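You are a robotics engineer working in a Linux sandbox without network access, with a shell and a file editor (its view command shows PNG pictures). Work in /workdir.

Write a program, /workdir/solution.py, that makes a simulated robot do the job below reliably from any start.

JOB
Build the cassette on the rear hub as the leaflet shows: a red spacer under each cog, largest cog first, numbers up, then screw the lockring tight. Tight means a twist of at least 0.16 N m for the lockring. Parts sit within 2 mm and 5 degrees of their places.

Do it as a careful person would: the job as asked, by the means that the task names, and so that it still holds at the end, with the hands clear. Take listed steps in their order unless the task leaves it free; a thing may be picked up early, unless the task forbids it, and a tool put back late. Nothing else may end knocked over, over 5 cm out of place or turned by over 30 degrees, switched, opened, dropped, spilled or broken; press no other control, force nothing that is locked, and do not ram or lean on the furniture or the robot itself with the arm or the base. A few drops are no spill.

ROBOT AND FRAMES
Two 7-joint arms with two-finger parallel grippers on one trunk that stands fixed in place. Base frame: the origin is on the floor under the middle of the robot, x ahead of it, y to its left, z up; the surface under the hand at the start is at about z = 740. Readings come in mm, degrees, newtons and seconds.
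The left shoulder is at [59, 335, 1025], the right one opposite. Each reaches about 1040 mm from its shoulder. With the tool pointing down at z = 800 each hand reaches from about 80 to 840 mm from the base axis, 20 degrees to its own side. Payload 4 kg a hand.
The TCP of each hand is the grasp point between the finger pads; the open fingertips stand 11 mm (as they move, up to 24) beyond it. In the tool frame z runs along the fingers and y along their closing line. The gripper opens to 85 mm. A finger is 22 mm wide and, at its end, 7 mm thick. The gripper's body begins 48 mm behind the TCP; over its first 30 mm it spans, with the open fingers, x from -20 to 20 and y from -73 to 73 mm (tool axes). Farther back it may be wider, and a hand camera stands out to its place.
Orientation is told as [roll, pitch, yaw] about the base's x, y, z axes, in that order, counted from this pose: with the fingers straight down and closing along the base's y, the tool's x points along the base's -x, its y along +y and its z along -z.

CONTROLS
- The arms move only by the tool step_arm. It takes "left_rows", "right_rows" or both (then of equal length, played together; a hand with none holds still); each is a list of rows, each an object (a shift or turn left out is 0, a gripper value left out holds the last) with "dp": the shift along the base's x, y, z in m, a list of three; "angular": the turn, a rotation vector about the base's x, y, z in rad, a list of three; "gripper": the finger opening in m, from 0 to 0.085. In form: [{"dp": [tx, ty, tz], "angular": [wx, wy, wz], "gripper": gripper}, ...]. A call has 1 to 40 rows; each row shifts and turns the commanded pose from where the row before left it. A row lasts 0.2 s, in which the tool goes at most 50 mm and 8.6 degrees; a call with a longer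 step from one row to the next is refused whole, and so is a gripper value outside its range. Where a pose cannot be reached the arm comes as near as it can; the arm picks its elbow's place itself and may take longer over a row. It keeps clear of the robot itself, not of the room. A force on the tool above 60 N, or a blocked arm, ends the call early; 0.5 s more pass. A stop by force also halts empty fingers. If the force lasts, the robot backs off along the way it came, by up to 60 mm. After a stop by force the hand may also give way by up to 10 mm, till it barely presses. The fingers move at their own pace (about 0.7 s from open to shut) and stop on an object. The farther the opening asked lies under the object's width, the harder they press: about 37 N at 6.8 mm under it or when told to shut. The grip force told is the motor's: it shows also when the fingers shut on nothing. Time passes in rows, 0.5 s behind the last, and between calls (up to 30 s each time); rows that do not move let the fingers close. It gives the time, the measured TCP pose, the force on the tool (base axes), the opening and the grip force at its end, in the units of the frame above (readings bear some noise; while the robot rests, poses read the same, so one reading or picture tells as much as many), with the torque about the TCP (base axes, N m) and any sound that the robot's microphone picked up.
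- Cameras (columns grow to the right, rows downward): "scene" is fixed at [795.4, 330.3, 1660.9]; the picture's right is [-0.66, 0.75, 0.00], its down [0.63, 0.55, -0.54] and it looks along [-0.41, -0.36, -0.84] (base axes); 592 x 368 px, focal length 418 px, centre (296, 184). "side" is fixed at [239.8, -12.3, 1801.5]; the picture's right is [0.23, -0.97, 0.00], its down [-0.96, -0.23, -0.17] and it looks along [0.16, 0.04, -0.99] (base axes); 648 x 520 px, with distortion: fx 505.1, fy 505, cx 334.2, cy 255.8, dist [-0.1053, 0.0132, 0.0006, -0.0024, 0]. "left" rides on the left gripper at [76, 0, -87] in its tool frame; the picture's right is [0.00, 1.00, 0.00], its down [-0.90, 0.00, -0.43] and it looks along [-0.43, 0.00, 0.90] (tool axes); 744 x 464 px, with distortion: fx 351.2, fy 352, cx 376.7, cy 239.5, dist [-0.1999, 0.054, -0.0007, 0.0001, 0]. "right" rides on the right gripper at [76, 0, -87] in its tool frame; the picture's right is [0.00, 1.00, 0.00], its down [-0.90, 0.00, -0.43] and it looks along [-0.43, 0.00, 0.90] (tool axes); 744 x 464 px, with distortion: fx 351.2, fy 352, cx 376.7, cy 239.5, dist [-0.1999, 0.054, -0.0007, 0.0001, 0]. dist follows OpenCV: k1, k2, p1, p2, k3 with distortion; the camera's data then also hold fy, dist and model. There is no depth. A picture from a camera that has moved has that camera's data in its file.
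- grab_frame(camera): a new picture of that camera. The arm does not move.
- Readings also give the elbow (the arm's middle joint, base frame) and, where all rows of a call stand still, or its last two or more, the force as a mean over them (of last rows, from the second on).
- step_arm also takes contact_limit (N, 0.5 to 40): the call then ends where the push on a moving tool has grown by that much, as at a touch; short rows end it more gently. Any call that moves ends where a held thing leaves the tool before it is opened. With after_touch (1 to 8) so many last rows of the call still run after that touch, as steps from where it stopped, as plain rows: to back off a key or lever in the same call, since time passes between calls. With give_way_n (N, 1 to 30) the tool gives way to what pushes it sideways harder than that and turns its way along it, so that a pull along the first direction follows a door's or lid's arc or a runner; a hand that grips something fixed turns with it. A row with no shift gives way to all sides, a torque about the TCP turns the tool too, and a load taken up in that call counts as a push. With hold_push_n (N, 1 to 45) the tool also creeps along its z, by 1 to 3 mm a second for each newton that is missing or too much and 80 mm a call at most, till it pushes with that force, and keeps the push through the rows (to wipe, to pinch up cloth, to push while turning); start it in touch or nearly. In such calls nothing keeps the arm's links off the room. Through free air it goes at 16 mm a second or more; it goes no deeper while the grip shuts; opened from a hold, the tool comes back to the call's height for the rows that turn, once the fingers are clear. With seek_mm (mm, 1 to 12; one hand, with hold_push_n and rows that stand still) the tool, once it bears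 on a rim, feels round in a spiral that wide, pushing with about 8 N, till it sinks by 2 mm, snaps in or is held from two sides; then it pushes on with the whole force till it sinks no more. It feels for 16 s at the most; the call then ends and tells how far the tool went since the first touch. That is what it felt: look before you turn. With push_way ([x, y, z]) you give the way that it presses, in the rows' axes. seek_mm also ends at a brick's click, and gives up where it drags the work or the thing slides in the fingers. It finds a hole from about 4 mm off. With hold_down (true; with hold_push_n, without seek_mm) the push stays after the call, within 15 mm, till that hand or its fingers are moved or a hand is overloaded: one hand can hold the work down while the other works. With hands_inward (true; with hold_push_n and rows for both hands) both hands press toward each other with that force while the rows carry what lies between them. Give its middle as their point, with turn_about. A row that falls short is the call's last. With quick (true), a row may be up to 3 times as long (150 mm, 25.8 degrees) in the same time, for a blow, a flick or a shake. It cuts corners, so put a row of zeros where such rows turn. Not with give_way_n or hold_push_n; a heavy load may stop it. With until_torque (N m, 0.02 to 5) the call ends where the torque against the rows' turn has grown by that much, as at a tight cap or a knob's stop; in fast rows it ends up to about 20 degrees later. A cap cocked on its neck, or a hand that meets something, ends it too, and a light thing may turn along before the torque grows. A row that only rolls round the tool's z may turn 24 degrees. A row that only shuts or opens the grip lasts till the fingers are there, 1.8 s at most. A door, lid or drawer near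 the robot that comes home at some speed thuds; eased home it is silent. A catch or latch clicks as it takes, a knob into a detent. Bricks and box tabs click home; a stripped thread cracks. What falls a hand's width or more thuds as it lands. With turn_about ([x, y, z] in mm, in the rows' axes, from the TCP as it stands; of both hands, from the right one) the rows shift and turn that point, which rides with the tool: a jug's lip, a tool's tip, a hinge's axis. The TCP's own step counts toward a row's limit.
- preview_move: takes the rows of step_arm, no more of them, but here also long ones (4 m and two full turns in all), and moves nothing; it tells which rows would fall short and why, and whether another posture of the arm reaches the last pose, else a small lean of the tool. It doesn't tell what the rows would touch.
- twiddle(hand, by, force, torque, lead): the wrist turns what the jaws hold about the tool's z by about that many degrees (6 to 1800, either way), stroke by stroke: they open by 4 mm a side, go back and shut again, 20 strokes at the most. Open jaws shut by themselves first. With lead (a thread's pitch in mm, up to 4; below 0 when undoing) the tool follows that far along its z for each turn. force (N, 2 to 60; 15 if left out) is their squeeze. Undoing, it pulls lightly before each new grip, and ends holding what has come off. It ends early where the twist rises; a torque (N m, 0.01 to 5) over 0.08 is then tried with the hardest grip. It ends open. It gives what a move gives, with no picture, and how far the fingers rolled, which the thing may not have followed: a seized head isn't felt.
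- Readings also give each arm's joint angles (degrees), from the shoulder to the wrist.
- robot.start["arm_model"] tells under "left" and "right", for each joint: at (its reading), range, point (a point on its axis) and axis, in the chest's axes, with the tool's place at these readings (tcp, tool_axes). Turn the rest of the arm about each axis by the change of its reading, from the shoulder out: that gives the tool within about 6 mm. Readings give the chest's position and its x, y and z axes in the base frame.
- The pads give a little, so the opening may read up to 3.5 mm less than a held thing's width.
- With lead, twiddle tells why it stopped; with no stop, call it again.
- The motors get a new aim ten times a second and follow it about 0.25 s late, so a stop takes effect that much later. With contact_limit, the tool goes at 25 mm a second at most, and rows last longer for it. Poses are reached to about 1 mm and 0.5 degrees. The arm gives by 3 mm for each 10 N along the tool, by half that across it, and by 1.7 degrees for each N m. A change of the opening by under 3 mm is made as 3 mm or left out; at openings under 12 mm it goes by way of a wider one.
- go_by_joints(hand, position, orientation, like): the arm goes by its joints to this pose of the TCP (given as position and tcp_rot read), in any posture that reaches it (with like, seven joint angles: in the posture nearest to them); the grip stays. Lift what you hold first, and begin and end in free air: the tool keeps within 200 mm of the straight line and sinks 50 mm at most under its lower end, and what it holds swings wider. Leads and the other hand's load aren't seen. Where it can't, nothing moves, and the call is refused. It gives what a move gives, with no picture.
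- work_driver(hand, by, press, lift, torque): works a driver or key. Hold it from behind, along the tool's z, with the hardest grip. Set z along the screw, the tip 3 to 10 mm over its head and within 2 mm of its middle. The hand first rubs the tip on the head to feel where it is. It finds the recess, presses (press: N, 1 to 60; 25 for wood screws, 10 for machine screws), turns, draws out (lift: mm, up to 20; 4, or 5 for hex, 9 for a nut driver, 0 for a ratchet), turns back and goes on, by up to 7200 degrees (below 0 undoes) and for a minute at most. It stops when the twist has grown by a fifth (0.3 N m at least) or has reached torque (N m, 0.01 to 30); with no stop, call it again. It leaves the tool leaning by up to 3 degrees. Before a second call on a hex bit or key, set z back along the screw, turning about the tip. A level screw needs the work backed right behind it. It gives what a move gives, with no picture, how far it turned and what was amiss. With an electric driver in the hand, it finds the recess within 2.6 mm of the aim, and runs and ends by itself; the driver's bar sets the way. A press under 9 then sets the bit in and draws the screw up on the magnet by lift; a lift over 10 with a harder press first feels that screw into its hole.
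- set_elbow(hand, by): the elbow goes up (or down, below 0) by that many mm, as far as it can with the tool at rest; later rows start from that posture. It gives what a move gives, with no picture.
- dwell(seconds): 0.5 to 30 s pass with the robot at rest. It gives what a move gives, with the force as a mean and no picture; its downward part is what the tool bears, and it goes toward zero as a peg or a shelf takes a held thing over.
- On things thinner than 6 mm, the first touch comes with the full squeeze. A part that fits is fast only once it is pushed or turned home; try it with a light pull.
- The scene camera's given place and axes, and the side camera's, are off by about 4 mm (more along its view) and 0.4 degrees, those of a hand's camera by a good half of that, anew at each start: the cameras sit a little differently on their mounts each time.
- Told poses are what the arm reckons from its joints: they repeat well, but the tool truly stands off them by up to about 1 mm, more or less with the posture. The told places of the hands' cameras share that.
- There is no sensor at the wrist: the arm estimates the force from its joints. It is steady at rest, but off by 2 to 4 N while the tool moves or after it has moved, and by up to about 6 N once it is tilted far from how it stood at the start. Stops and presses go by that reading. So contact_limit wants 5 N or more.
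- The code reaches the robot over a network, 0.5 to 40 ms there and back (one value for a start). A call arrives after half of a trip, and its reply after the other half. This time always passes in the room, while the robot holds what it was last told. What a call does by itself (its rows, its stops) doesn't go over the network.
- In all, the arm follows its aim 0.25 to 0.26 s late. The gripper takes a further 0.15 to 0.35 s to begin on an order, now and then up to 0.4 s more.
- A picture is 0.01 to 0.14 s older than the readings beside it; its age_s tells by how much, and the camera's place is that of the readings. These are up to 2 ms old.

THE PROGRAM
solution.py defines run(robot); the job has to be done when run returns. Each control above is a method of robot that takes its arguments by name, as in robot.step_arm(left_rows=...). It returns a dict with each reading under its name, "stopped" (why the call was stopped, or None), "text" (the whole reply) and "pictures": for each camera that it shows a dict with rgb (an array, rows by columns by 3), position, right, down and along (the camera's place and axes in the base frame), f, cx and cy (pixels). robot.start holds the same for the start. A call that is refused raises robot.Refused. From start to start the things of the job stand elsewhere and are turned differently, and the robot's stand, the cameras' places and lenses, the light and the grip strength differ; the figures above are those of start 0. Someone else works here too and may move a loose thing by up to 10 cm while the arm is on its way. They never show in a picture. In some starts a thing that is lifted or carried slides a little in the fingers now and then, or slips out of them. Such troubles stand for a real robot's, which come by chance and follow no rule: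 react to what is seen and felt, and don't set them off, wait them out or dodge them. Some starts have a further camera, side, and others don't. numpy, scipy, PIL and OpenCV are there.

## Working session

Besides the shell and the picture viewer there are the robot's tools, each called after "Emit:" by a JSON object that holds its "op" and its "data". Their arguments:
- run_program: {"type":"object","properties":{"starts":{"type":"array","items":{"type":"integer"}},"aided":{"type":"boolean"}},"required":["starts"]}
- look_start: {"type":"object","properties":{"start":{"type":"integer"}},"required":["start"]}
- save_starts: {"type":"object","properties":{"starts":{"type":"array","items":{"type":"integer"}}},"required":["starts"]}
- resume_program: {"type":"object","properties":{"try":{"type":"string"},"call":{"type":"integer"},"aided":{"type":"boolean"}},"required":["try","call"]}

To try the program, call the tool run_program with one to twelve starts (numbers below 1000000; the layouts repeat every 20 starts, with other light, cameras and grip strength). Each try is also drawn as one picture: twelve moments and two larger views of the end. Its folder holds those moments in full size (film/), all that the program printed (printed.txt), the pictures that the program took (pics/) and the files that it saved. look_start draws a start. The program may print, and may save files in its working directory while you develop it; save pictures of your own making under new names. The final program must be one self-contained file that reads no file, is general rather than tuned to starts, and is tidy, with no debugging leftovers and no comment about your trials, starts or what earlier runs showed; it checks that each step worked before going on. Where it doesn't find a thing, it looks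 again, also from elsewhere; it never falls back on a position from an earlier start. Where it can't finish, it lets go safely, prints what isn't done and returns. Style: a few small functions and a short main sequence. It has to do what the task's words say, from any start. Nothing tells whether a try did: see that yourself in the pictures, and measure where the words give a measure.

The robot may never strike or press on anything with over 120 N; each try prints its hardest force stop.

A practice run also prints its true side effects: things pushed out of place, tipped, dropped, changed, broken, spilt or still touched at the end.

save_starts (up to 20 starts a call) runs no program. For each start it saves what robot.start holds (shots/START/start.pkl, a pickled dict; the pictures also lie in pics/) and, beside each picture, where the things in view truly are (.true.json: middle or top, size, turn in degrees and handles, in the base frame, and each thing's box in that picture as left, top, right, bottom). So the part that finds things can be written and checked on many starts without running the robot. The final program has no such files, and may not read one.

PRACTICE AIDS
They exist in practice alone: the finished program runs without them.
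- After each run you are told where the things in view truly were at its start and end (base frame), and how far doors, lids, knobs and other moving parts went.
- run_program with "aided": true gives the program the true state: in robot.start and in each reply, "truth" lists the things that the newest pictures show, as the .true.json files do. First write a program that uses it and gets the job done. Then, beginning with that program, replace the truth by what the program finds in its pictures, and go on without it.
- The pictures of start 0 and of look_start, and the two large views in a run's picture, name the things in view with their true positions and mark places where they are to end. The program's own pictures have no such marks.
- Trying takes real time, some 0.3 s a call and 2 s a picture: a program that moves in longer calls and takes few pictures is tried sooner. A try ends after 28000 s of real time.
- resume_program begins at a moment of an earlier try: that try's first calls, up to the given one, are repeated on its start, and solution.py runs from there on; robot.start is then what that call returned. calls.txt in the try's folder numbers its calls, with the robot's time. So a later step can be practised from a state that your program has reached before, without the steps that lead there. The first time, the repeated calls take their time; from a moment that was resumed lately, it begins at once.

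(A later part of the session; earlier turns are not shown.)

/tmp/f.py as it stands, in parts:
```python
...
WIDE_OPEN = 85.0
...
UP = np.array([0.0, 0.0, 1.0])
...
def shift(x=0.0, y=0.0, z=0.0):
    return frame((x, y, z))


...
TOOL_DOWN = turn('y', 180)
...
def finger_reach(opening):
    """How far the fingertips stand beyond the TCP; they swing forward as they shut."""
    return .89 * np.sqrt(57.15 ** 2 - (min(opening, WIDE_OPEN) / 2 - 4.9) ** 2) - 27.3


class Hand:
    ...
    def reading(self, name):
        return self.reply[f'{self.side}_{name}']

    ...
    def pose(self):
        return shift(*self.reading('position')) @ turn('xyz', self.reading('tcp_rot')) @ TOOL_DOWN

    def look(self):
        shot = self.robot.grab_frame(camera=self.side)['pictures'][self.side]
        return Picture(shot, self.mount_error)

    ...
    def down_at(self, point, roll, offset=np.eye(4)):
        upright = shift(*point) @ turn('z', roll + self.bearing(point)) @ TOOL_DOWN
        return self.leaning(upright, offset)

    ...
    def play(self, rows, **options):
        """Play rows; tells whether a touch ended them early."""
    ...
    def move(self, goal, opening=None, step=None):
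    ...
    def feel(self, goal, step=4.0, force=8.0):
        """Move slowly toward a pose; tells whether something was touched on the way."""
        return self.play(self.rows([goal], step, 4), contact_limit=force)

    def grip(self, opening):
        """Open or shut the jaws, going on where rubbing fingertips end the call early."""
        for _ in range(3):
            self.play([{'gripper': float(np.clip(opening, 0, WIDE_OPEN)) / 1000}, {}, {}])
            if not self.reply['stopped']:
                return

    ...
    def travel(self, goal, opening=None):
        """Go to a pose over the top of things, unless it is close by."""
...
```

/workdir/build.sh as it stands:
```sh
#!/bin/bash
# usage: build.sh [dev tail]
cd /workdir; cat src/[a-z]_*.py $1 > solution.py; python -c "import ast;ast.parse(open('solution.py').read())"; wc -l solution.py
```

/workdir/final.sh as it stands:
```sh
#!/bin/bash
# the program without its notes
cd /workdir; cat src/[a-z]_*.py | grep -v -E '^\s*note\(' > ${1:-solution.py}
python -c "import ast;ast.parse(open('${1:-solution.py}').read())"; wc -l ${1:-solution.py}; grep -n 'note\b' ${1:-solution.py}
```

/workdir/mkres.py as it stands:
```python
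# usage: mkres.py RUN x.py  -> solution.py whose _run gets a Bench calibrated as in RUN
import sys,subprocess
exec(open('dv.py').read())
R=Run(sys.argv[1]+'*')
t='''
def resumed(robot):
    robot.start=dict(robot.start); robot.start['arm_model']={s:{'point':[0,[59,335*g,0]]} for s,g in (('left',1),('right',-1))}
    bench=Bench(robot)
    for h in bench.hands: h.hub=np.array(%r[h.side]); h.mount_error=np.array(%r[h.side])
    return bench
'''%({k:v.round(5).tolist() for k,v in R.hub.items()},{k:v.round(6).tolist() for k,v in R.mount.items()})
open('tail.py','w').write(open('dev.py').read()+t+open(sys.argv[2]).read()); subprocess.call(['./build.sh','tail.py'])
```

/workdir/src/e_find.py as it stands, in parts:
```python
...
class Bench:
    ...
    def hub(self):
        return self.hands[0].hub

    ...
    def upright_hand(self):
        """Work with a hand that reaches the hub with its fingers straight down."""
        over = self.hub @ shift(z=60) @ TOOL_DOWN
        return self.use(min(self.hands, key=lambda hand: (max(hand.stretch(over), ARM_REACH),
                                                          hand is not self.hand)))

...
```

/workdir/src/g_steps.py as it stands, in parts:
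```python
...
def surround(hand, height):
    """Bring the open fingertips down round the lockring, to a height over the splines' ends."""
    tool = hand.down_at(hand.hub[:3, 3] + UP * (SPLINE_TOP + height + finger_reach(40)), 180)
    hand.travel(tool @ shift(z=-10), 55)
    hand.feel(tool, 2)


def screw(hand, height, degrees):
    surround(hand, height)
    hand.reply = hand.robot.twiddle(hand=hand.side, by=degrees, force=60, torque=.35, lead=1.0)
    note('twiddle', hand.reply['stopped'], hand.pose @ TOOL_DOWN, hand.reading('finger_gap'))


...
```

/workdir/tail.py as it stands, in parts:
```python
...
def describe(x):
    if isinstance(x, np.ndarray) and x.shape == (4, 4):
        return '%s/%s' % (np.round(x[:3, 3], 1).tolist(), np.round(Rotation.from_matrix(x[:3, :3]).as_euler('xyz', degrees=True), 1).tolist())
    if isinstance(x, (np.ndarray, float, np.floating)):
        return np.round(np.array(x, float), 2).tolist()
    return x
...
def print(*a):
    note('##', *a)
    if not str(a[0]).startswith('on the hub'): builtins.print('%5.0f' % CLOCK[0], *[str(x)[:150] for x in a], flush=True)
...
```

```bash
cd /workdir && cat > x8.py <<'EOF'

def peek(bench, hand, label):
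    hand.travel(hand.hub @ shift(z=45) @ TOOL_DOWN, WIDE_OPEN); hand.look()
    builtins.print('%5.0f' % CLOCK[0], label, [(t['centre'], t['yaw']) for t in TRUTH if 'lock' in t['name']])
def steps(hand, n, deg=1.5, opts={}, **k):
    tw = []; fz = []
    for _ in range(n):
        hand.play([{'angular': [0, 0, -np.radians(deg)], **k}] * 2, **opts); tw.append(hand.reading('ft_torque')[2]); fz.append(hand.reading('contact_force')[2])
    return '%.2f %s fz %.0f gap %.1f grip %.0f %s %s' % (np.mean(tw[2:]), np.round(tw, 2).tolist(), np.mean(fz[2:]), hand.reading('finger_gap'), hand.reading('grip_force'), describe(hand.pose @ TOOL_DOWN), (hand.reply['stopped'] or '')[:80])
def press(hand, opening, force, n=12, deg=1.5):
    above = hand.down_at(hand.hub[:3, 3] + UP * (finger_reach(opening) + 6), 180)
    hand.travel(above @ shift(z=-10), opening); hand.grip(opening)
    hand.feel(above @ shift(z=12), 2, 6)
    builtins.print('  touch', describe(hand.pose @ TOOL_DOWN))
    hand.play([{}] * 3, hold_push_n=force)
    builtins.print('  push', describe(hand.pose @ TOOL_DOWN), hand.reading('contact_force'), hand.reading('ft_torque'), hand.reading('finger_gap'))
    builtins.print('  press', opening, force, steps(hand, n, deg, dict(hold_push_n=force)))
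    hand.move(above, step=5)
    builtins.print('  free', steps(hand, 8))
def _run(robot):
    bench = resumed(robot); hand = bench.upright_hand()
    peek(bench, hand, 'start')
    press(hand, 28, 30); peek(bench, hand, 'after')
    press(hand, 28, 30, 12, 4); peek(bench, hand, 'after')
    press(hand, 28, 30, 12, 4); peek(bench, hand, 'after')
    press(hand, 28, 20); peek(bench, hand, 'after')
    press(hand, 28, 40); peek(bench, hand, 'after')
    press(hand, 32, 40); peek(bench, hand, 'after')
    surround(hand, 1.7); hand.grip(0); builtins.print(' shut', steps(hand, 12, gripper=0))
    hand.grip(55); builtins.print(' open', steps(hand, 8))
    peek(bench, hand, 'after')
EOF
python mkres.py 061_start433 x8.py
```

```text
1247 solution.py
```

Emit:
{"op": "resume_program", "data": {"try": "061_start433", "call": 551, "aided": true}}

```text
start 433: the program crashed; ended at 946 s after 52 calls; force stops 0; side effects: lockring is still touched; picture: runs/062_start433/film.png
truly, at the start (base frame, mm): cassette spacer middle [474.0, 107.0, 755.0], turned -90.0 degrees; twenty-one-tooth cog middle [670.0, 86.0, 761.0], turned -90.0 degrees; cassette spacer middle [474.0, 38.0, 755.0], turned -90.0 degrees; nineteen-tooth cog middle [735.0, -10.0, 761.0], turned -90.0 degrees; cassette spacer middle [474.0, -31.0, 755.0], turned -90.0 degrees; seventeen-tooth cog middle [735.0, -188.0, 761.0], turned -90.0 degrees; cassette spacer middle [474.0, -100.0, 755.0], turned -90.0 degrees; sixteen-tooth cog middle [668.0, -290.0, 761.0], turned -90.0 degrees; cassette spacer middle [474.0, -169.0, 755.0], turned -90.0 degrees; fifteen-tooth cog middle [558.0, 98.0, 761.0], turned -90.0 degrees; cassette spacer middle [474.0, -238.0, 755.0], turned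 -90.0 degrees; fourteen-tooth cog middle [562.0, 3.0, 761.0], turned -90.0 degrees; cassette spacer middle [474.0, -307.0, 755.0], turned -90.0 degrees; thirteen-tooth cog middle [562.0, -203.0, 761.0], turned -90.0 degrees; cassette spacer middle [542.0, -100.0, 755.0], turned -90.0 degrees; twelve-tooth cog middle [558.0, -298.0, 761.0], turned -90.0 degrees
truly, at the end (base frame, mm): cassette spacer middle [625.0, -100.0, 862.0], turned -91.0 degrees; twenty-one-tooth cog middle [625.0, -100.0, 856.0], turned -88.0 degrees; cassette spacer middle [625.0, -100.0, 871.0], turned -90.0 degrees; nineteen-tooth cog middle [625.0, -99.0, 860.0], turned -89.0 degrees; cassette spacer middle [625.0, -100.0, 875.0], turned -90.0 degrees; seventeen-tooth cog middle [625.0, -100.0, 864.0], turned -90.0 degrees; cassette spacer middle [625.0, -100.0, 884.0], turned -90.0 degrees; sixteen-tooth cog middle [625.0, -100.0, 869.0], turned -90.0 degrees; cassette spacer middle [625.0, -100.0, 880.0], turned -89.0 degrees; fifteen-tooth cog middle [625.0, -100.0, 873.0], turned -90.0 degrees; cassette spacer middle [625.0, -100.0, 867.0], turned -88.0 degrees; fourteen-tooth cog middle [625.0, -100.0, 878.0], turned -90.0 degrees; cassette spacer middle [625.0, -100.0, 858.0], turned -88.0 degrees; thirteen-tooth cog middle [625.0, -99.0, 882.0], turned -90.0 degrees; cassette spacer middle [625.0, -100.0, 853.0], turned -89.0 degrees; twelve-tooth cog middle [625.0, -100.0, 887.0], turned -90.0 degrees
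  873 start []
  touch [624.9, -101.6, 917.5]/[0.1, -0.1, -157.7]
  push [625.9, -102.4, 916.6]/[0.0, 0.3, -157.5] [-5.5, -4.5, 23.9] [-0.3, 0.35, -0.16] 34.0
  press 28 30 0.01 [-0.08, 0.01, 0.07, 0.06, 0.02, 0.04, -0.05, 0.03, 0.03, -0.04, -0.02, -0.01] fz 30 gap 26.4 grip 5 [625.4, -101.9, 917.9]/[0.0, 0.6, 166.6] 
  free 0.01 [-0.01, 0.08, -0.06, -0.01, 0.08, -0.04, 0.04, 0.05] fz 3 gap 28.4 grip 0 [626.8, -101.4, 917.7]/[0.1, 0.4, 157.2] 
  912 after []
  touch [626.6, -101.9, 917.7]/[-0.1, -0.3, -157.5]
  push [627.0, -102.6, 917.3]/[-0.1, -0.0, -157.6] [-1.4, -2.7, 21.6] [-0.24, 0.25, 0.07] 29.6
  press 28 30 0.07 [0.08, 0.18, -0.05, -0.1, 0.0, 0.06, 0.15, 0.05, 0.12, 0.12, 0.12, 0.2] fz 21 gap 27.5 grip 11 [628.9, -104.6, 917.4]/[0.0, 0.4, 114.8] 
Traceback (most recent call last):
  File "solution.py", line 1210, in run
    _run(Spy(robot)); builtins.print('sim %.0f s, real %.0f s, %d pictures' % (CLOCK[0], time.time() - T0, NPIC[0]), {k: round(v) for k, v in SPENT.items()})
    ~~~~^^^^^^^^^^^^
  File "solution.py", line 1240, in _run
    press(hand, 28, 30, 12, 4); peek(bench, hand, 'after')
    ~~~~~^^^^^^^^^^^^^^^^^^^^^
  File "solution.py", line 1234, in press
    hand.move(above, step=5)
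    ~~~~~~~~~^^^^^^^^^^^^^^^
  File "solution.py", line 381, in move
    raise Trouble(f'the {self.side} hand fell short of its goal')
<run_path>.Trouble: the right hand fell short of its goal
```

```bash
cd /workdir && cat > x8.py <<'EOF'

def steps(hand, n, deg=1.5, opts={}, centre=None, **k):
    tw = []; fz = []; gaps = []
    for _ in range(n):
        dp = [0, 0, 0] if centre is None else [*((centre - hand.pose[:2, 3]) / 4000), 0]
        hand.play([{'angular': [0, 0, -np.radians(deg)], 'dp': [float(v) for v in dp], **k}] * 2, **opts); tw.append(hand.reading('ft_torque')[2]); fz.append(hand.reading('contact_force')[2]); gaps.append(hand.reading('finger_gap'))
    return '%.2f %s fz %.0f gap %.1f-%.1f grip %.0f %s %s' % (np.mean(tw[2:]), np.round(tw, 2).tolist(), np.mean(fz[2:]), min(gaps), max(gaps), hand.reading('grip_force'), describe(hand.pose @ TOOL_DOWN), (hand.reply['stopped'] or '')[:80])
def press(hand, opening, force, n=12, deg=1.5):
    above = hand.down_at(hand.hub[:3, 3] + UP * (finger_reach(opening) + 6), 180)
    hand.travel(above @ shift(z=-10), opening); hand.grip(opening)
    hand.feel(above @ shift(z=12), 2, 6)
    hand.play([{}] * 3, hold_push_n=force)
    builtins.print('  push', describe(hand.pose @ TOOL_DOWN), hand.reading('contact_force'), hand.reading('ft_torque'), hand.reading('finger_gap'))
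    builtins.print('  press', opening, force, steps(hand, n, deg, dict(hold_push_n=force), above[:2, 3]))
    hand.move(shift(z=14) @ hand.pose, step=5)
    builtins.print('  free', steps(hand, 8))
def _run(robot):
    bench = resumed(robot); hand = bench.upright_hand()
    screw(hand, 2, 300)
    surround(hand, 1.7); hand.grip(0); builtins.print(' shut', steps(hand, 12, gripper=0))
    hand.grip(55); builtins.print(' open', steps(hand, 8))
    for a in ((28, 20), (28, 30), (28, 40), (22, 30), (32, 30)):
        try: press(hand, *a)
        except Trouble as t: builtins.print(t)
EOF
python mkres.py 061_start433 x8.py
```

```text
1240 solution.py
```

Emit:
{"op": "resume_program", "data": {"try": "061_start433", "call": 551, "aided": true}}

```text
start 433: the program ran to its end; ended at 1103 s after 164 calls; force stops 0; side effects: none; picture: runs/063_start433/film.png
truly, at the start (base frame, mm): cassette spacer middle [474.0, 107.0, 755.0], turned -90.0 degrees; twenty-one-tooth cog middle [670.0, 86.0, 761.0], turned -90.0 degrees; cassette spacer middle [474.0, 38.0, 755.0], turned -90.0 degrees; nineteen-tooth cog middle [735.0, -10.0, 761.0], turned -90.0 degrees; cassette spacer middle [474.0, -31.0, 755.0], turned -90.0 degrees; seventeen-tooth cog middle [735.0, -188.0, 761.0], turned -90.0 degrees; cassette spacer middle [474.0, -100.0, 755.0], turned -90.0 degrees; sixteen-tooth cog middle [668.0, -290.0, 761.0], turned -90.0 degrees; cassette spacer middle [474.0, -169.0, 755.0], turned -90.0 degrees; fifteen-tooth cog middle [558.0, 98.0, 761.0], turned -90.0 degrees; cassette spacer middle [474.0, -238.0, 755.0], turned -90.0 degrees; fourteen-tooth cog middle [562.0, 3.0, 761.0], turned -90.0 degrees; cassette spacer middle [474.0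, -307.0, 755.0], turned -90.0 degrees; thirteen-tooth cog middle [562.0, -203.0, 761.0], turned -90.0 degrees; cassette spacer middle [542.0, -100.0, 755.0], turned -90.0 degrees; twelve-tooth cog middle [558.0, -298.0, 761.0], turned -90.0 degrees
truly, at the end (base frame, mm): twenty-one-tooth cog middle [625.0, -100.0, 856.0], turned -88.0 degrees; nineteen-tooth cog middle [625.0, -99.0, 860.0], turned -89.0 degrees; seventeen-tooth cog middle [625.0, -100.0, 864.0], turned -90.0 degrees; cassette spacer middle [625.0, -100.0, 884.0], turned -90.0 degrees; sixteen-tooth cog middle [625.0, -100.0, 869.0], turned -90.0 degrees; fifteen-tooth cog middle [625.0, -100.0, 873.0], turned -90.0 degrees; fourteen-tooth cog middle [625.0, -100.0, 878.0], turned -90.0 degrees; thirteen-tooth cog middle [625.0, -99.0, 882.0], turned -90.0 degrees; twelve-tooth cog middle [625.0, -100.0, 887.0], turned -90.0 degrees; lockring middle [625.0, -100.0, 889.0], turned -89.0 degrees; planet gear middle [472.0, 302.0, 753.0], turned -90.0 degrees; locknut middle [535.0, 285.0, 752.0], turned -90.0 degrees; pawl middle [472.0, 248.0, 750.0], turned -90.0 degrees; snap ring middle [535.0, 210.0, 755.0], turned -90.0 degrees; planet gear middle [472.0, 352.0, 753.0], turned -90.0 degrees; knurled cone middle [535.0, 348.0, 752.0], turned -90.0 degrees
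 shut 0.08 [0.13, 0.18, 0.19, 0.28, 0.16, -0.06, -0.05, 0.1, 0.1, 0.13, -0.02, -0.01] fz 0 gap 0.0-40.0 grip 16 [627.0, -101.8, 918.1]/[-0.2, 0.2, 166.6] 
 open -0.00 [-0.09, -0.1, -0.07, -0.15, 0.05, 0.07, 0.08, 0.01] fz 1 gap 55.3-55.6 grip 0 [627.4, -102.1, 918.1]/[-0.2, 0.2, 142.5] 
  push [626.8, -102.2, 917.6]/[-0.1, 0.3, -157.6] [-0.4, 0.1, 18.1] [-0.63, 0.55, 0.15] 24.8
  press 28 20 0.14 [-0.05, 0.25, 0.2, 0.01, 0.07, 0.15, 0.07, 0.13, 0.16, 0.22, 0.18, 0.24] fz 17 gap 22.8-32.8 grip 2 [626.3, -103.1, 918.1]/[-0.5, 2.8, 166.7] 
  free 0.06 [-0.05, -0.14, -0.09, 0.18, -0.05, 0.09, 0.16, 0.06] fz 0 gap 28.1-28.1 grip 0 [624.3, -103.3, 928.2]/[-0.3, 2.8, 142.7] 
  push [626.0, -102.2, 917.5]/[-0.0, 0.4, -157.3] [-5.4, -4.6, 23.9] [-0.33, 0.43, -0.14] 24.8
  press 28 30 0.25 [-0.05, 0.14, 0.13, 0.08, 0.06, 0.32, 0.36, 0.23, 0.36, 0.26, 0.2, 0.45] fz 25 gap 24.8-31.3 grip 3 [626.5, -103.0, 917.8]/[-0.6, 3.5, 168.1] 
  free 0.05 [-0.03, -0.11, -0.07, -0.04, 0.11, -0.05, 0.15, 0.18] fz -0 gap 28.4-28.4 grip 0 [626.3, -104.1, 930.8]/[-0.8, 3.7, 144.2] 
  push [625.5, -101.7, 917.5]/[0.1, 0.1, -157.4] [-5.4, -2.9, 26.3] [-0.38, 0.39, 0.0] 24.8
  press 28 40 0.25 [-0.01, 0.03, 0.16, 0.28, 0.11, 0.4, 0.42, 0.15, 0.31, 0.18, 0.36, 0.15] fz 38 gap 22.8-40.8 grip 13 [626.8, -103.2, 913.5]/[-0.5, 2.7, 166.5] 
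the right hand fell short of its goal
  push [625.3, -101.4, 917.6]/[0.4, 0.4, -157.6] [-5.2, -2.7, 24.0] [-0.15, 0.58, -0.05] 22.8
  press 22 30 0.11 [0.06, 0.03, 0.17, 0.06, -0.21, -0.06, 0.1, -0.07, 0.25, 0.23, 0.3, 0.3] fz 25 gap 15.6-28.4 grip 2 [628.8, -102.7, 918.0]/[-0.4, 3.2, 167.5] 
  free -0.08 [0.03, -0.05, -0.06, -0.08, -0.09, -0.2, -0.04, 0.0] fz 0 gap 22.8-22.8 grip 0 [629.2, -103.0, 932.0]/[-0.4, 3.2, 143.8] 
  push [625.7, -100.8, 917.3]/[0.0, 0.2, -157.3] [-4.5, -3.2, 25.9] [-0.06, 0.26, 0.0] 26.4
  press 32 30 0.13 [-0.01, -0.01, 0.1, 0.22, 0.1, -0.27, 0.19, 0.36, 0.28, 0.26, 0.1, -0.02] fz 30 gap 23.6-40.8 grip 12 [625.3, -101.5, 915.9]/[-0.6, 1.8, 166.5] 
  free -0.03 [0.05, 0.03, -0.09, 0.08, 0.01, 0.01, -0.03, -0.17] fz -1 gap 32.5-32.5 grip 0 [625.4, -101.4, 930.0]/[-0.6, 1.7, 142.4] 
sim 1103 s, real 152 s, 0 pictures {'step_arm': 116, 'twiddle': 15}
```

```bash
cd /workdir && ls runs | grep -E "^05[0-3]" | tr '\n' ' '; for r in runs/052* runs/053*; do echo == $r; cut -c1-150 $r/printed.txt | head -40; done; python - <<'EOF'
import glob,re,numpy as np
rows=[]
for f in sorted(glob.glob('runs/06[01]_*/log.txt')):
    L=[l.split() for l in open(f) if ' twists ' in l]
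    g=[(float(a[3]),float(b[3]),float(a[-1])) for a,b in zip(L[::2],L[1::2])]
    rows.append((max(x[2] for x in g),f[5:17],[round(x[0]-x[1],2) for x in g]))
for r in sorted(rows): print(r)
EOF
```

```text
050_start206 050_start208 051_start202 051_start205 051_start206 051_start208 051_start211 051_start212 051_start214 051_start218 051_start219 051_start221 052_start202 053_start202 == runs/052_start202
Traceback (most recent call last):
  File "solution.py", line 1130, in run
    _run(Spy(robot)); builtins.print('sim %.0f s, real %.0f s, %d pictures' % (CLOCK[0], time.time() - T0, NPIC[0]), {k: round(v) for k, v in SPENT.it
    ~~~~^^^^^^^^^^^^
  File "solution.py", line 1148, in _run
    peek(bench, hand, 'start')
    ~~~~^^^^^^^^^^^^^^^^^^^^^^
  File "solution.py", line 1139, in peek
    hand.travel(hand.hub @ shift(z=45) @ TOOL_DOWN, WIDE_OPEN); hand.look()
    ~~~~~~~~~~~^^^^^^^^^^^^^^^^^^^^^^^^^^^^^^^^^^^^^^^^^^^^^^^
  File "solution.py", line 396, in travel
    self.move(goal, opening)
    ~~~~~~~~~^^^^^^^^^^^^^^^
  File "solution.py", line 372, in move
    raise Trouble(f'the {self.side} hand fell short of its goal')
<run_path>.Trouble: the right hand fell short of its goal
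== runs/053_start202
  709 start [([625.0, 50.0, 893.0], -97.0)]
clock: 786.7 left_position: [625.0, 50.0, 913.6] left_tcp_rot: [0.1, -0.4, -17.2] left_contact_force: [-0.2, -2.9, -0.6] left_mean force: [-0.16, -2.8
  789 after 1080 [([625.0, 50.0, 890.0], 93.0)]
 open -0.04 [-0.12, -0.08, -0.09, 0.0, 0.0, 0.01, -0.1, -0.08] grip 0
 shut -0.07 [-0.04, -0.13, -0.19, -0.06, 0.06, -0.07, 0.0, -0.03, -0.06, -0.08, -0.13, -0.17] grip 21
 open -0.17 [-0.19, -0.17, -0.24, -0.17, -0.18, -0.18, -0.1, -0.17] grip 0
  829 after test [([625.0, 50.0, 890.0], 57.0)]
clock: 857.3 left_position: [625.1, 49.9, 913.1] left_tcp_rot: [-0.1, 0.0, 133.2] left_contact_force: [1.1, -1.0, -1.2] left_mean force: [1.19, -0.89,
  862 after 200 [([625.0, 50.0, 890.0], -143.0)]
 open -0.11 [-0.09, -0.03, -0.07, -0.08, -0.09, -0.11, -0.15, -0.18] grip 0
 shut -0.14 [-0.18, -0.14, -0.09, -0.13, -0.16, -0.2, -0.18, -0.19, -0.09, -0.09, -0.16, -0.16] grip 21
 open -0.16 [-0.14, -0.13, -0.04, -0.16, -0.23, -0.19, -0.22, -0.12] grip 0
  903 after test [([625.0, 50.0, 890.0], -179.0)]
clock: 932.0 left_position: [624.3, 50.1, 911.6] left_tcp_rot: [-0.5, 0.2, 132.9] left_contact_force: [0.9, -2.2, -0.8] left_mean force: [0.92, -2.04,
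  937 after 200 [([625.0, 50.0, 889.0], -19.0)]
 open -0.08 [-0.03, -0.03, -0.07, -0.08, -0.04, -0.07, -0.14, -0.06] grip 0
 shut -0.07 [-0.05, -0.02, -0.03, -0.09, 0.01, -0.1, -0.03, -0.01, -0.02, -0.14, -0.19, -0.12] grip 20
 open -0.10 [-0.11, -0.24, -0.1, -0.05, -0.13, -0.15, -0.06, -0.1] grip 0
  978 after test [([625.0, 50.0, 889.0], -55.0)]
clock: 1007.1 left_position: [624.7, 50.1, 912.5] left_tcp_rot: [-0.3, -0.4, 134.1] left_contact_force: [-0.5, -1.2, -1.8] left_mean force: [-0.19, -1
 1012 after 200 [([625.0, 50.0, 889.0], -97.0)]
 open -0.11 [-0.14, -0.08, -0.08, -0.09, -0.12, -0.1, -0.14, -0.14] grip 0
 shut 0.09 [-0.05, 0.17, 0.12, 0.05, 0.08, 0.12, 0.25, 0.08, -0.02, 0.05, 0.05, 0.16] grip 21
 open -0.11 [-0.12, -0.13, -0.12, -0.09, -0.08, -0.15, -0.12, -0.08] grip 0
 1052 after test [([625.0, 50.0, 889.0], -97.0)]
clock: 1114.3 left_position: [624.8, 50.0, 912.7] left_tcp_rot: [-0.2, -0.9, 114.7] left_contact_force: [-0.6, -1.6, -0.4] left_mean force: [-0.55, -1
 1119 after 400 [([625.0, 50.0, 889.0], -97.0)]
 open -0.07 [-0.08, -0.03, -0.03, -0.09, -0.12, -0.08, -0.09, -0.04] grip 0
 shut 0.13 [0.21, 0.26, 0.18, 0.03, 0.18, 0.24, 0.23, 0.05, -0.05, 0.07, 0.17, 0.2] grip 21
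 open -0.16 [-0.2, -0.1, -0.09, -0.24, -0.21, -0.15, -0.1, -0.15] grip 0
 1160 after test [([625.0, 50.0, 889.0], -97.0)]
sim 1160 s, real 437 s, 11 pictures {'step_arm': 244, 'grab_frame': 15, 'twiddle': 177}
(22.5, '061_start412', [0.17, 0.4, 0.37])
(23.0, '061_start433', [0.02, 0.16, 0.18, 0.22])
(24.7, '061_start417', [0.03, 0.29, 0.29])
(25.6, '061_start418', [0.16, 0.15, 0.21, 0.21])
(27.5, '060_start402', [0.17, 0.16, 0.35, 0.21])
(28.2, '061_start411', [0.07, 0.31, 0.23])
(29.9, '061_start413', [0.05, 0.34, 0.36])
(30.9, '060_start400', [0.0, 0.25, 0.25])
(30.9, '061_start415', [0.08, 0.38, 0.4])
(31.7, '060_start401', [0.0, 0.37, 0.28])
(31.9, '061_start422', [0.01, 0.46, 0.28])
(32.0, '061_start416', [-0.02, 0.32, 0.37])
(32.9, '060_start403', [0.07, 0.4, 0.42])
(32.9, '060_start406', [0.06, 0.38, 0.34])
(33.4, '061_start410', [0.06, 0.25, 0.36])
(33.9, '060_start404', [-0.01, 0.37, 0.4])
(37.7, '060_start408', [-0.04, 0.39, 0.43])
(38.2, '061_start419', [0.02, 0.38, 0.35])
(38.5, '060_start407', [0.1, 0.57, 0.4])
(40.0, '060_start405', [0.14, 0.53, 0.52])
(41.2, '061_start409', [0.07, 0.42, 0.42])
(42.1, '060_start414', [0.0, -0.02, 0.42, 0.51])
```

```bash
cd /workdir && for r in runs/051_* runs/060_* runs/061_*; do echo "${r:5} $(grep -E 'found lockring' $r/log.txt | head -1 | sed -E 's/.*lockring (\[[^]]*\]).*/\1/') | $(grep -E 'examine lockring' $r/log.txt | sed -E 's/.*lockring (\[[^]]*\])\/(\[[^]]*\]) ([0-9.]*).*/\1 \3/' | tr '\n' ';') $(grep -A4 'examine lockring' $r/log.txt | grep -E ' load ' | cut -d' ' -f4-9| tr '\n' ';')"; done
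```

```text
051_start202 [652.8, -32.7, 755.7] | [654.3, -32.2, 754.3] 0.9; p86 load [-0.7, 0.6, -1.4]/[0.1, 0.1,;
051_start205 [698.6, 49.6, 753.1] | [693.0, 50.4, 757.6] 0.95; p90 load [0.0, -0.4, 0.9]/[1.9, -1.6,;
051_start206 [451.3, -45.2, 755.3] | [452.8, -46.0, 754.6] 0.91; p87 load [0.6, 0.3, -0.2]/[1.4, -0.7,;
051_start208 [594.4, 49.1, 753.8] | [591.3, 49.5, 758.9] 0.91; p98 load [-0.0, 0.1, -0.3]/[0.5, -1.5,;
051_start211 [441.6, -12.3, 755.8] | [443.3, -12.2, 754.4] 0.82;[512.4, 28.3, 754.9] 0.89; p96 load [0.6, 1.6, -1.0]/[1.2, 0.3,;
051_start212 [542.9, -50.2, 752.7] | [543.3, -49.3, 759.6] 0.89; p93 load [0.2, 0.7, -0.8]/[-1.0, -1.3,;
051_start214 [564.3, -4.0, 748.8] | [559.5, -4.0, 754.0] 0.88; p86 load [-0.7, -0.5, -1.5]/[-0.8, 0.1,;
051_start218 [694.8, -49.1, 752.8] | [692.7, -49.3, 758.2] 0.95; p87 load [0.5, 0.6, -0.5]/[-1.2, -1.2,;
051_start219 [538.5, -44.0, 756.7] | [540.1, -45.7, 754.4] 0.89; load [0.3, 0.0, 1.0]/[1.1, -0.3, -0.0];
051_start221 [657.4, 54.9, 755.9] | [656.6, 54.4, 752.6] 0.88; p89 load [-0.0, 0.4, -0.0]/[0.9, 0.9,;
060_start400 [644.8, -1.8, 753.7] | [642.3, -1.9, 758.2] 0.84; p94 load [0.2, -0.2, -0.8]/[-2.2, -1.5,;
060_start401 [657.2, 55.4, 756.0] | [658.1, 54.1, 754.6] 0.81; p94 load [-2.0, 0.7, -2.8]/[0.8, 1.1,;
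060_start402 [654.2, -31.4, 755.5] | [655.8, -31.0, 753.7] 0.93; p90 load [0.9, 0.6, -0.3]/[0.4, -0.7,;
060_start403 [491.5, 24.8, 755.8] | [493.3, 24.8, 752.4] 0.86; p85 load [0.3, -0.0, 2.6]/[0.7, -0.5,;
060_start404 [439.9, 37.5, 755.2] | [441.0, 37.5, 754.4] 0.88; p89 load [0.6, -1.0, -0.6]/[-0.2, 0.5,;
060_start405 [697.2, 49.5, 751.9] | [692.6, 49.6, 758.1] 0.92; p91 load [0.7, -0.1, -0.9]/[0.9, -2.2,;
060_start406 [453.2, -44.9, 754.5] | [451.3, -45.9, 754.4] 0.87; p87 load [-0.0, -0.5, -1.3]/[-1.9, 1.1,;
060_start407 [542.3, 192.6, 756.3] | [543.9, 193.4, 754.6] 0.79; p92 load [0.0, 0.5, -0.2]/[0.5, -0.1,;
060_start408 [597.0, 48.8, 752.7] | [593.4, 49.9, 756.0] 0.88; p91 load [1.1, 0.4, 1.5]/[-1.1, -2.3,;
060_start414 [566.3, -1.3, 745.7] | [560.6, -1.9, 754.0] 0.84; p85 load [-0.6, 0.4, -1.1]/[0.4, -0.2,;
061_start409 [547.0, -105.0, 753.1] | [547.3, -105.3, 754.3] 0.84; p87 load [0.7, -0.8, -2.2]/[-0.5, -2.1,;
061_start410 [744.3, -49.7, 753.4] | [742.7, -49.9, 757.8] 0.96; p87 load [1.2, 0.7, 3.6]/[-0.1, -0.5,;
061_start411 [440.8, -11.7, 755.8] | [441.2, -12.1, 754.9] 0.83; p89 load [-1.2, -1.1, -1.2]/[-1.3, -0.0,;
061_start412 [546.1, -51.1, 753.9] | [542.0, -49.6, 758.6] 0.91; p87 load [-0.4, -0.8, 0.3]/[-0.2, -1.7,;
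061_start413 [744.9, -99.5, 753.0] | [742.8, -98.4, 758.0] 0.9; p91 load [1.3, -0.5, -0.8]/[-0.8, -1.0,;
061_start415 [582.5, -50.4, 755.9] | [583.7, -52.0, 753.6] 0.91; p88 load [0.8, 0.3, 1.0]/[0.8, -0.1,;
061_start416 [661.0, -0.9, 756.3] | [662.1, -1.9, 757.5] 0.91;[661.2, -0.6, 752.3] 0.85; p95 load [-1.2, -1.4, 0.3]/[-0.4, 1.3,;
061_start417 [543.6, 36.8, 756.0] | [545.5, 36.8, 753.3] 0.84; p87 load [0.5, -0.5, 0.0]/[-0.4, -0.2,;
061_start418 [695.0, -50.6, 754.3] | [692.2, -49.0, 758.9] 0.94; p87 load [0.4, 0.1, -0.9]/[-1.4, -0.4,;
061_start419 [538.9, -43.4, 755.8] | [538.3, -44.9, 754.9] 0.82; p101 load [-0.9, -0.1, 0.7]/[-0.5, 0.0,;
061_start422 [655.6, -33.3, 753.1] | [655.8, -31.3, 753.9] 0.8; p85 load [0.3, 1.1, -1.1]/[1.2, 0.3,;
061_start433 [744.5, -100.3, 752.8] | [742.4, -101.0, 759.4] 0.91; p91 load [0.6, 0.8, 1.6]/[0.2, -0.3,;
```

```bash
cd /workdir && ./final.sh && python unused.py solution.py && grep -n -B3 -A3 "^# -----" solution.py | grep -v "^--$" | cut -c1-90 | head -70; tail -20 solution.py; grep -n -i -E "open\(|debug|trial|start " solution.py; cp solution.py final_064.py
```

```text
1153 solution.py
            return
        was_tight = tight
    raise Trouble('the lockring does not come tight')


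def run(robot):
    bench = Bench(robot)
    try:
        find_hub(bench)
        take_stock(bench)
        while bench.loose:
            put_on(bench, bench.loose[0])
        tighten(bench)
        print('The cassette is built and the lockring is tight.')
    except (Trouble, robot.Refused) as trouble:
        print(f'Not done, as {trouble}:', *(f'{part.name},' for part in bench.loose), 'tightening.')
    for hand in bench.hands:
        with suppress(Trouble, robot.Refused):
            hand.grip(WIDE_OPEN)
            hand.park()
215:    poses = start = np.array(guesses).reshape(-1, 4, 4)
333:        rows, start = [], self.pose
1077:    """Take one part to its place on the hub; after a mishap, find it again and start over."""
```

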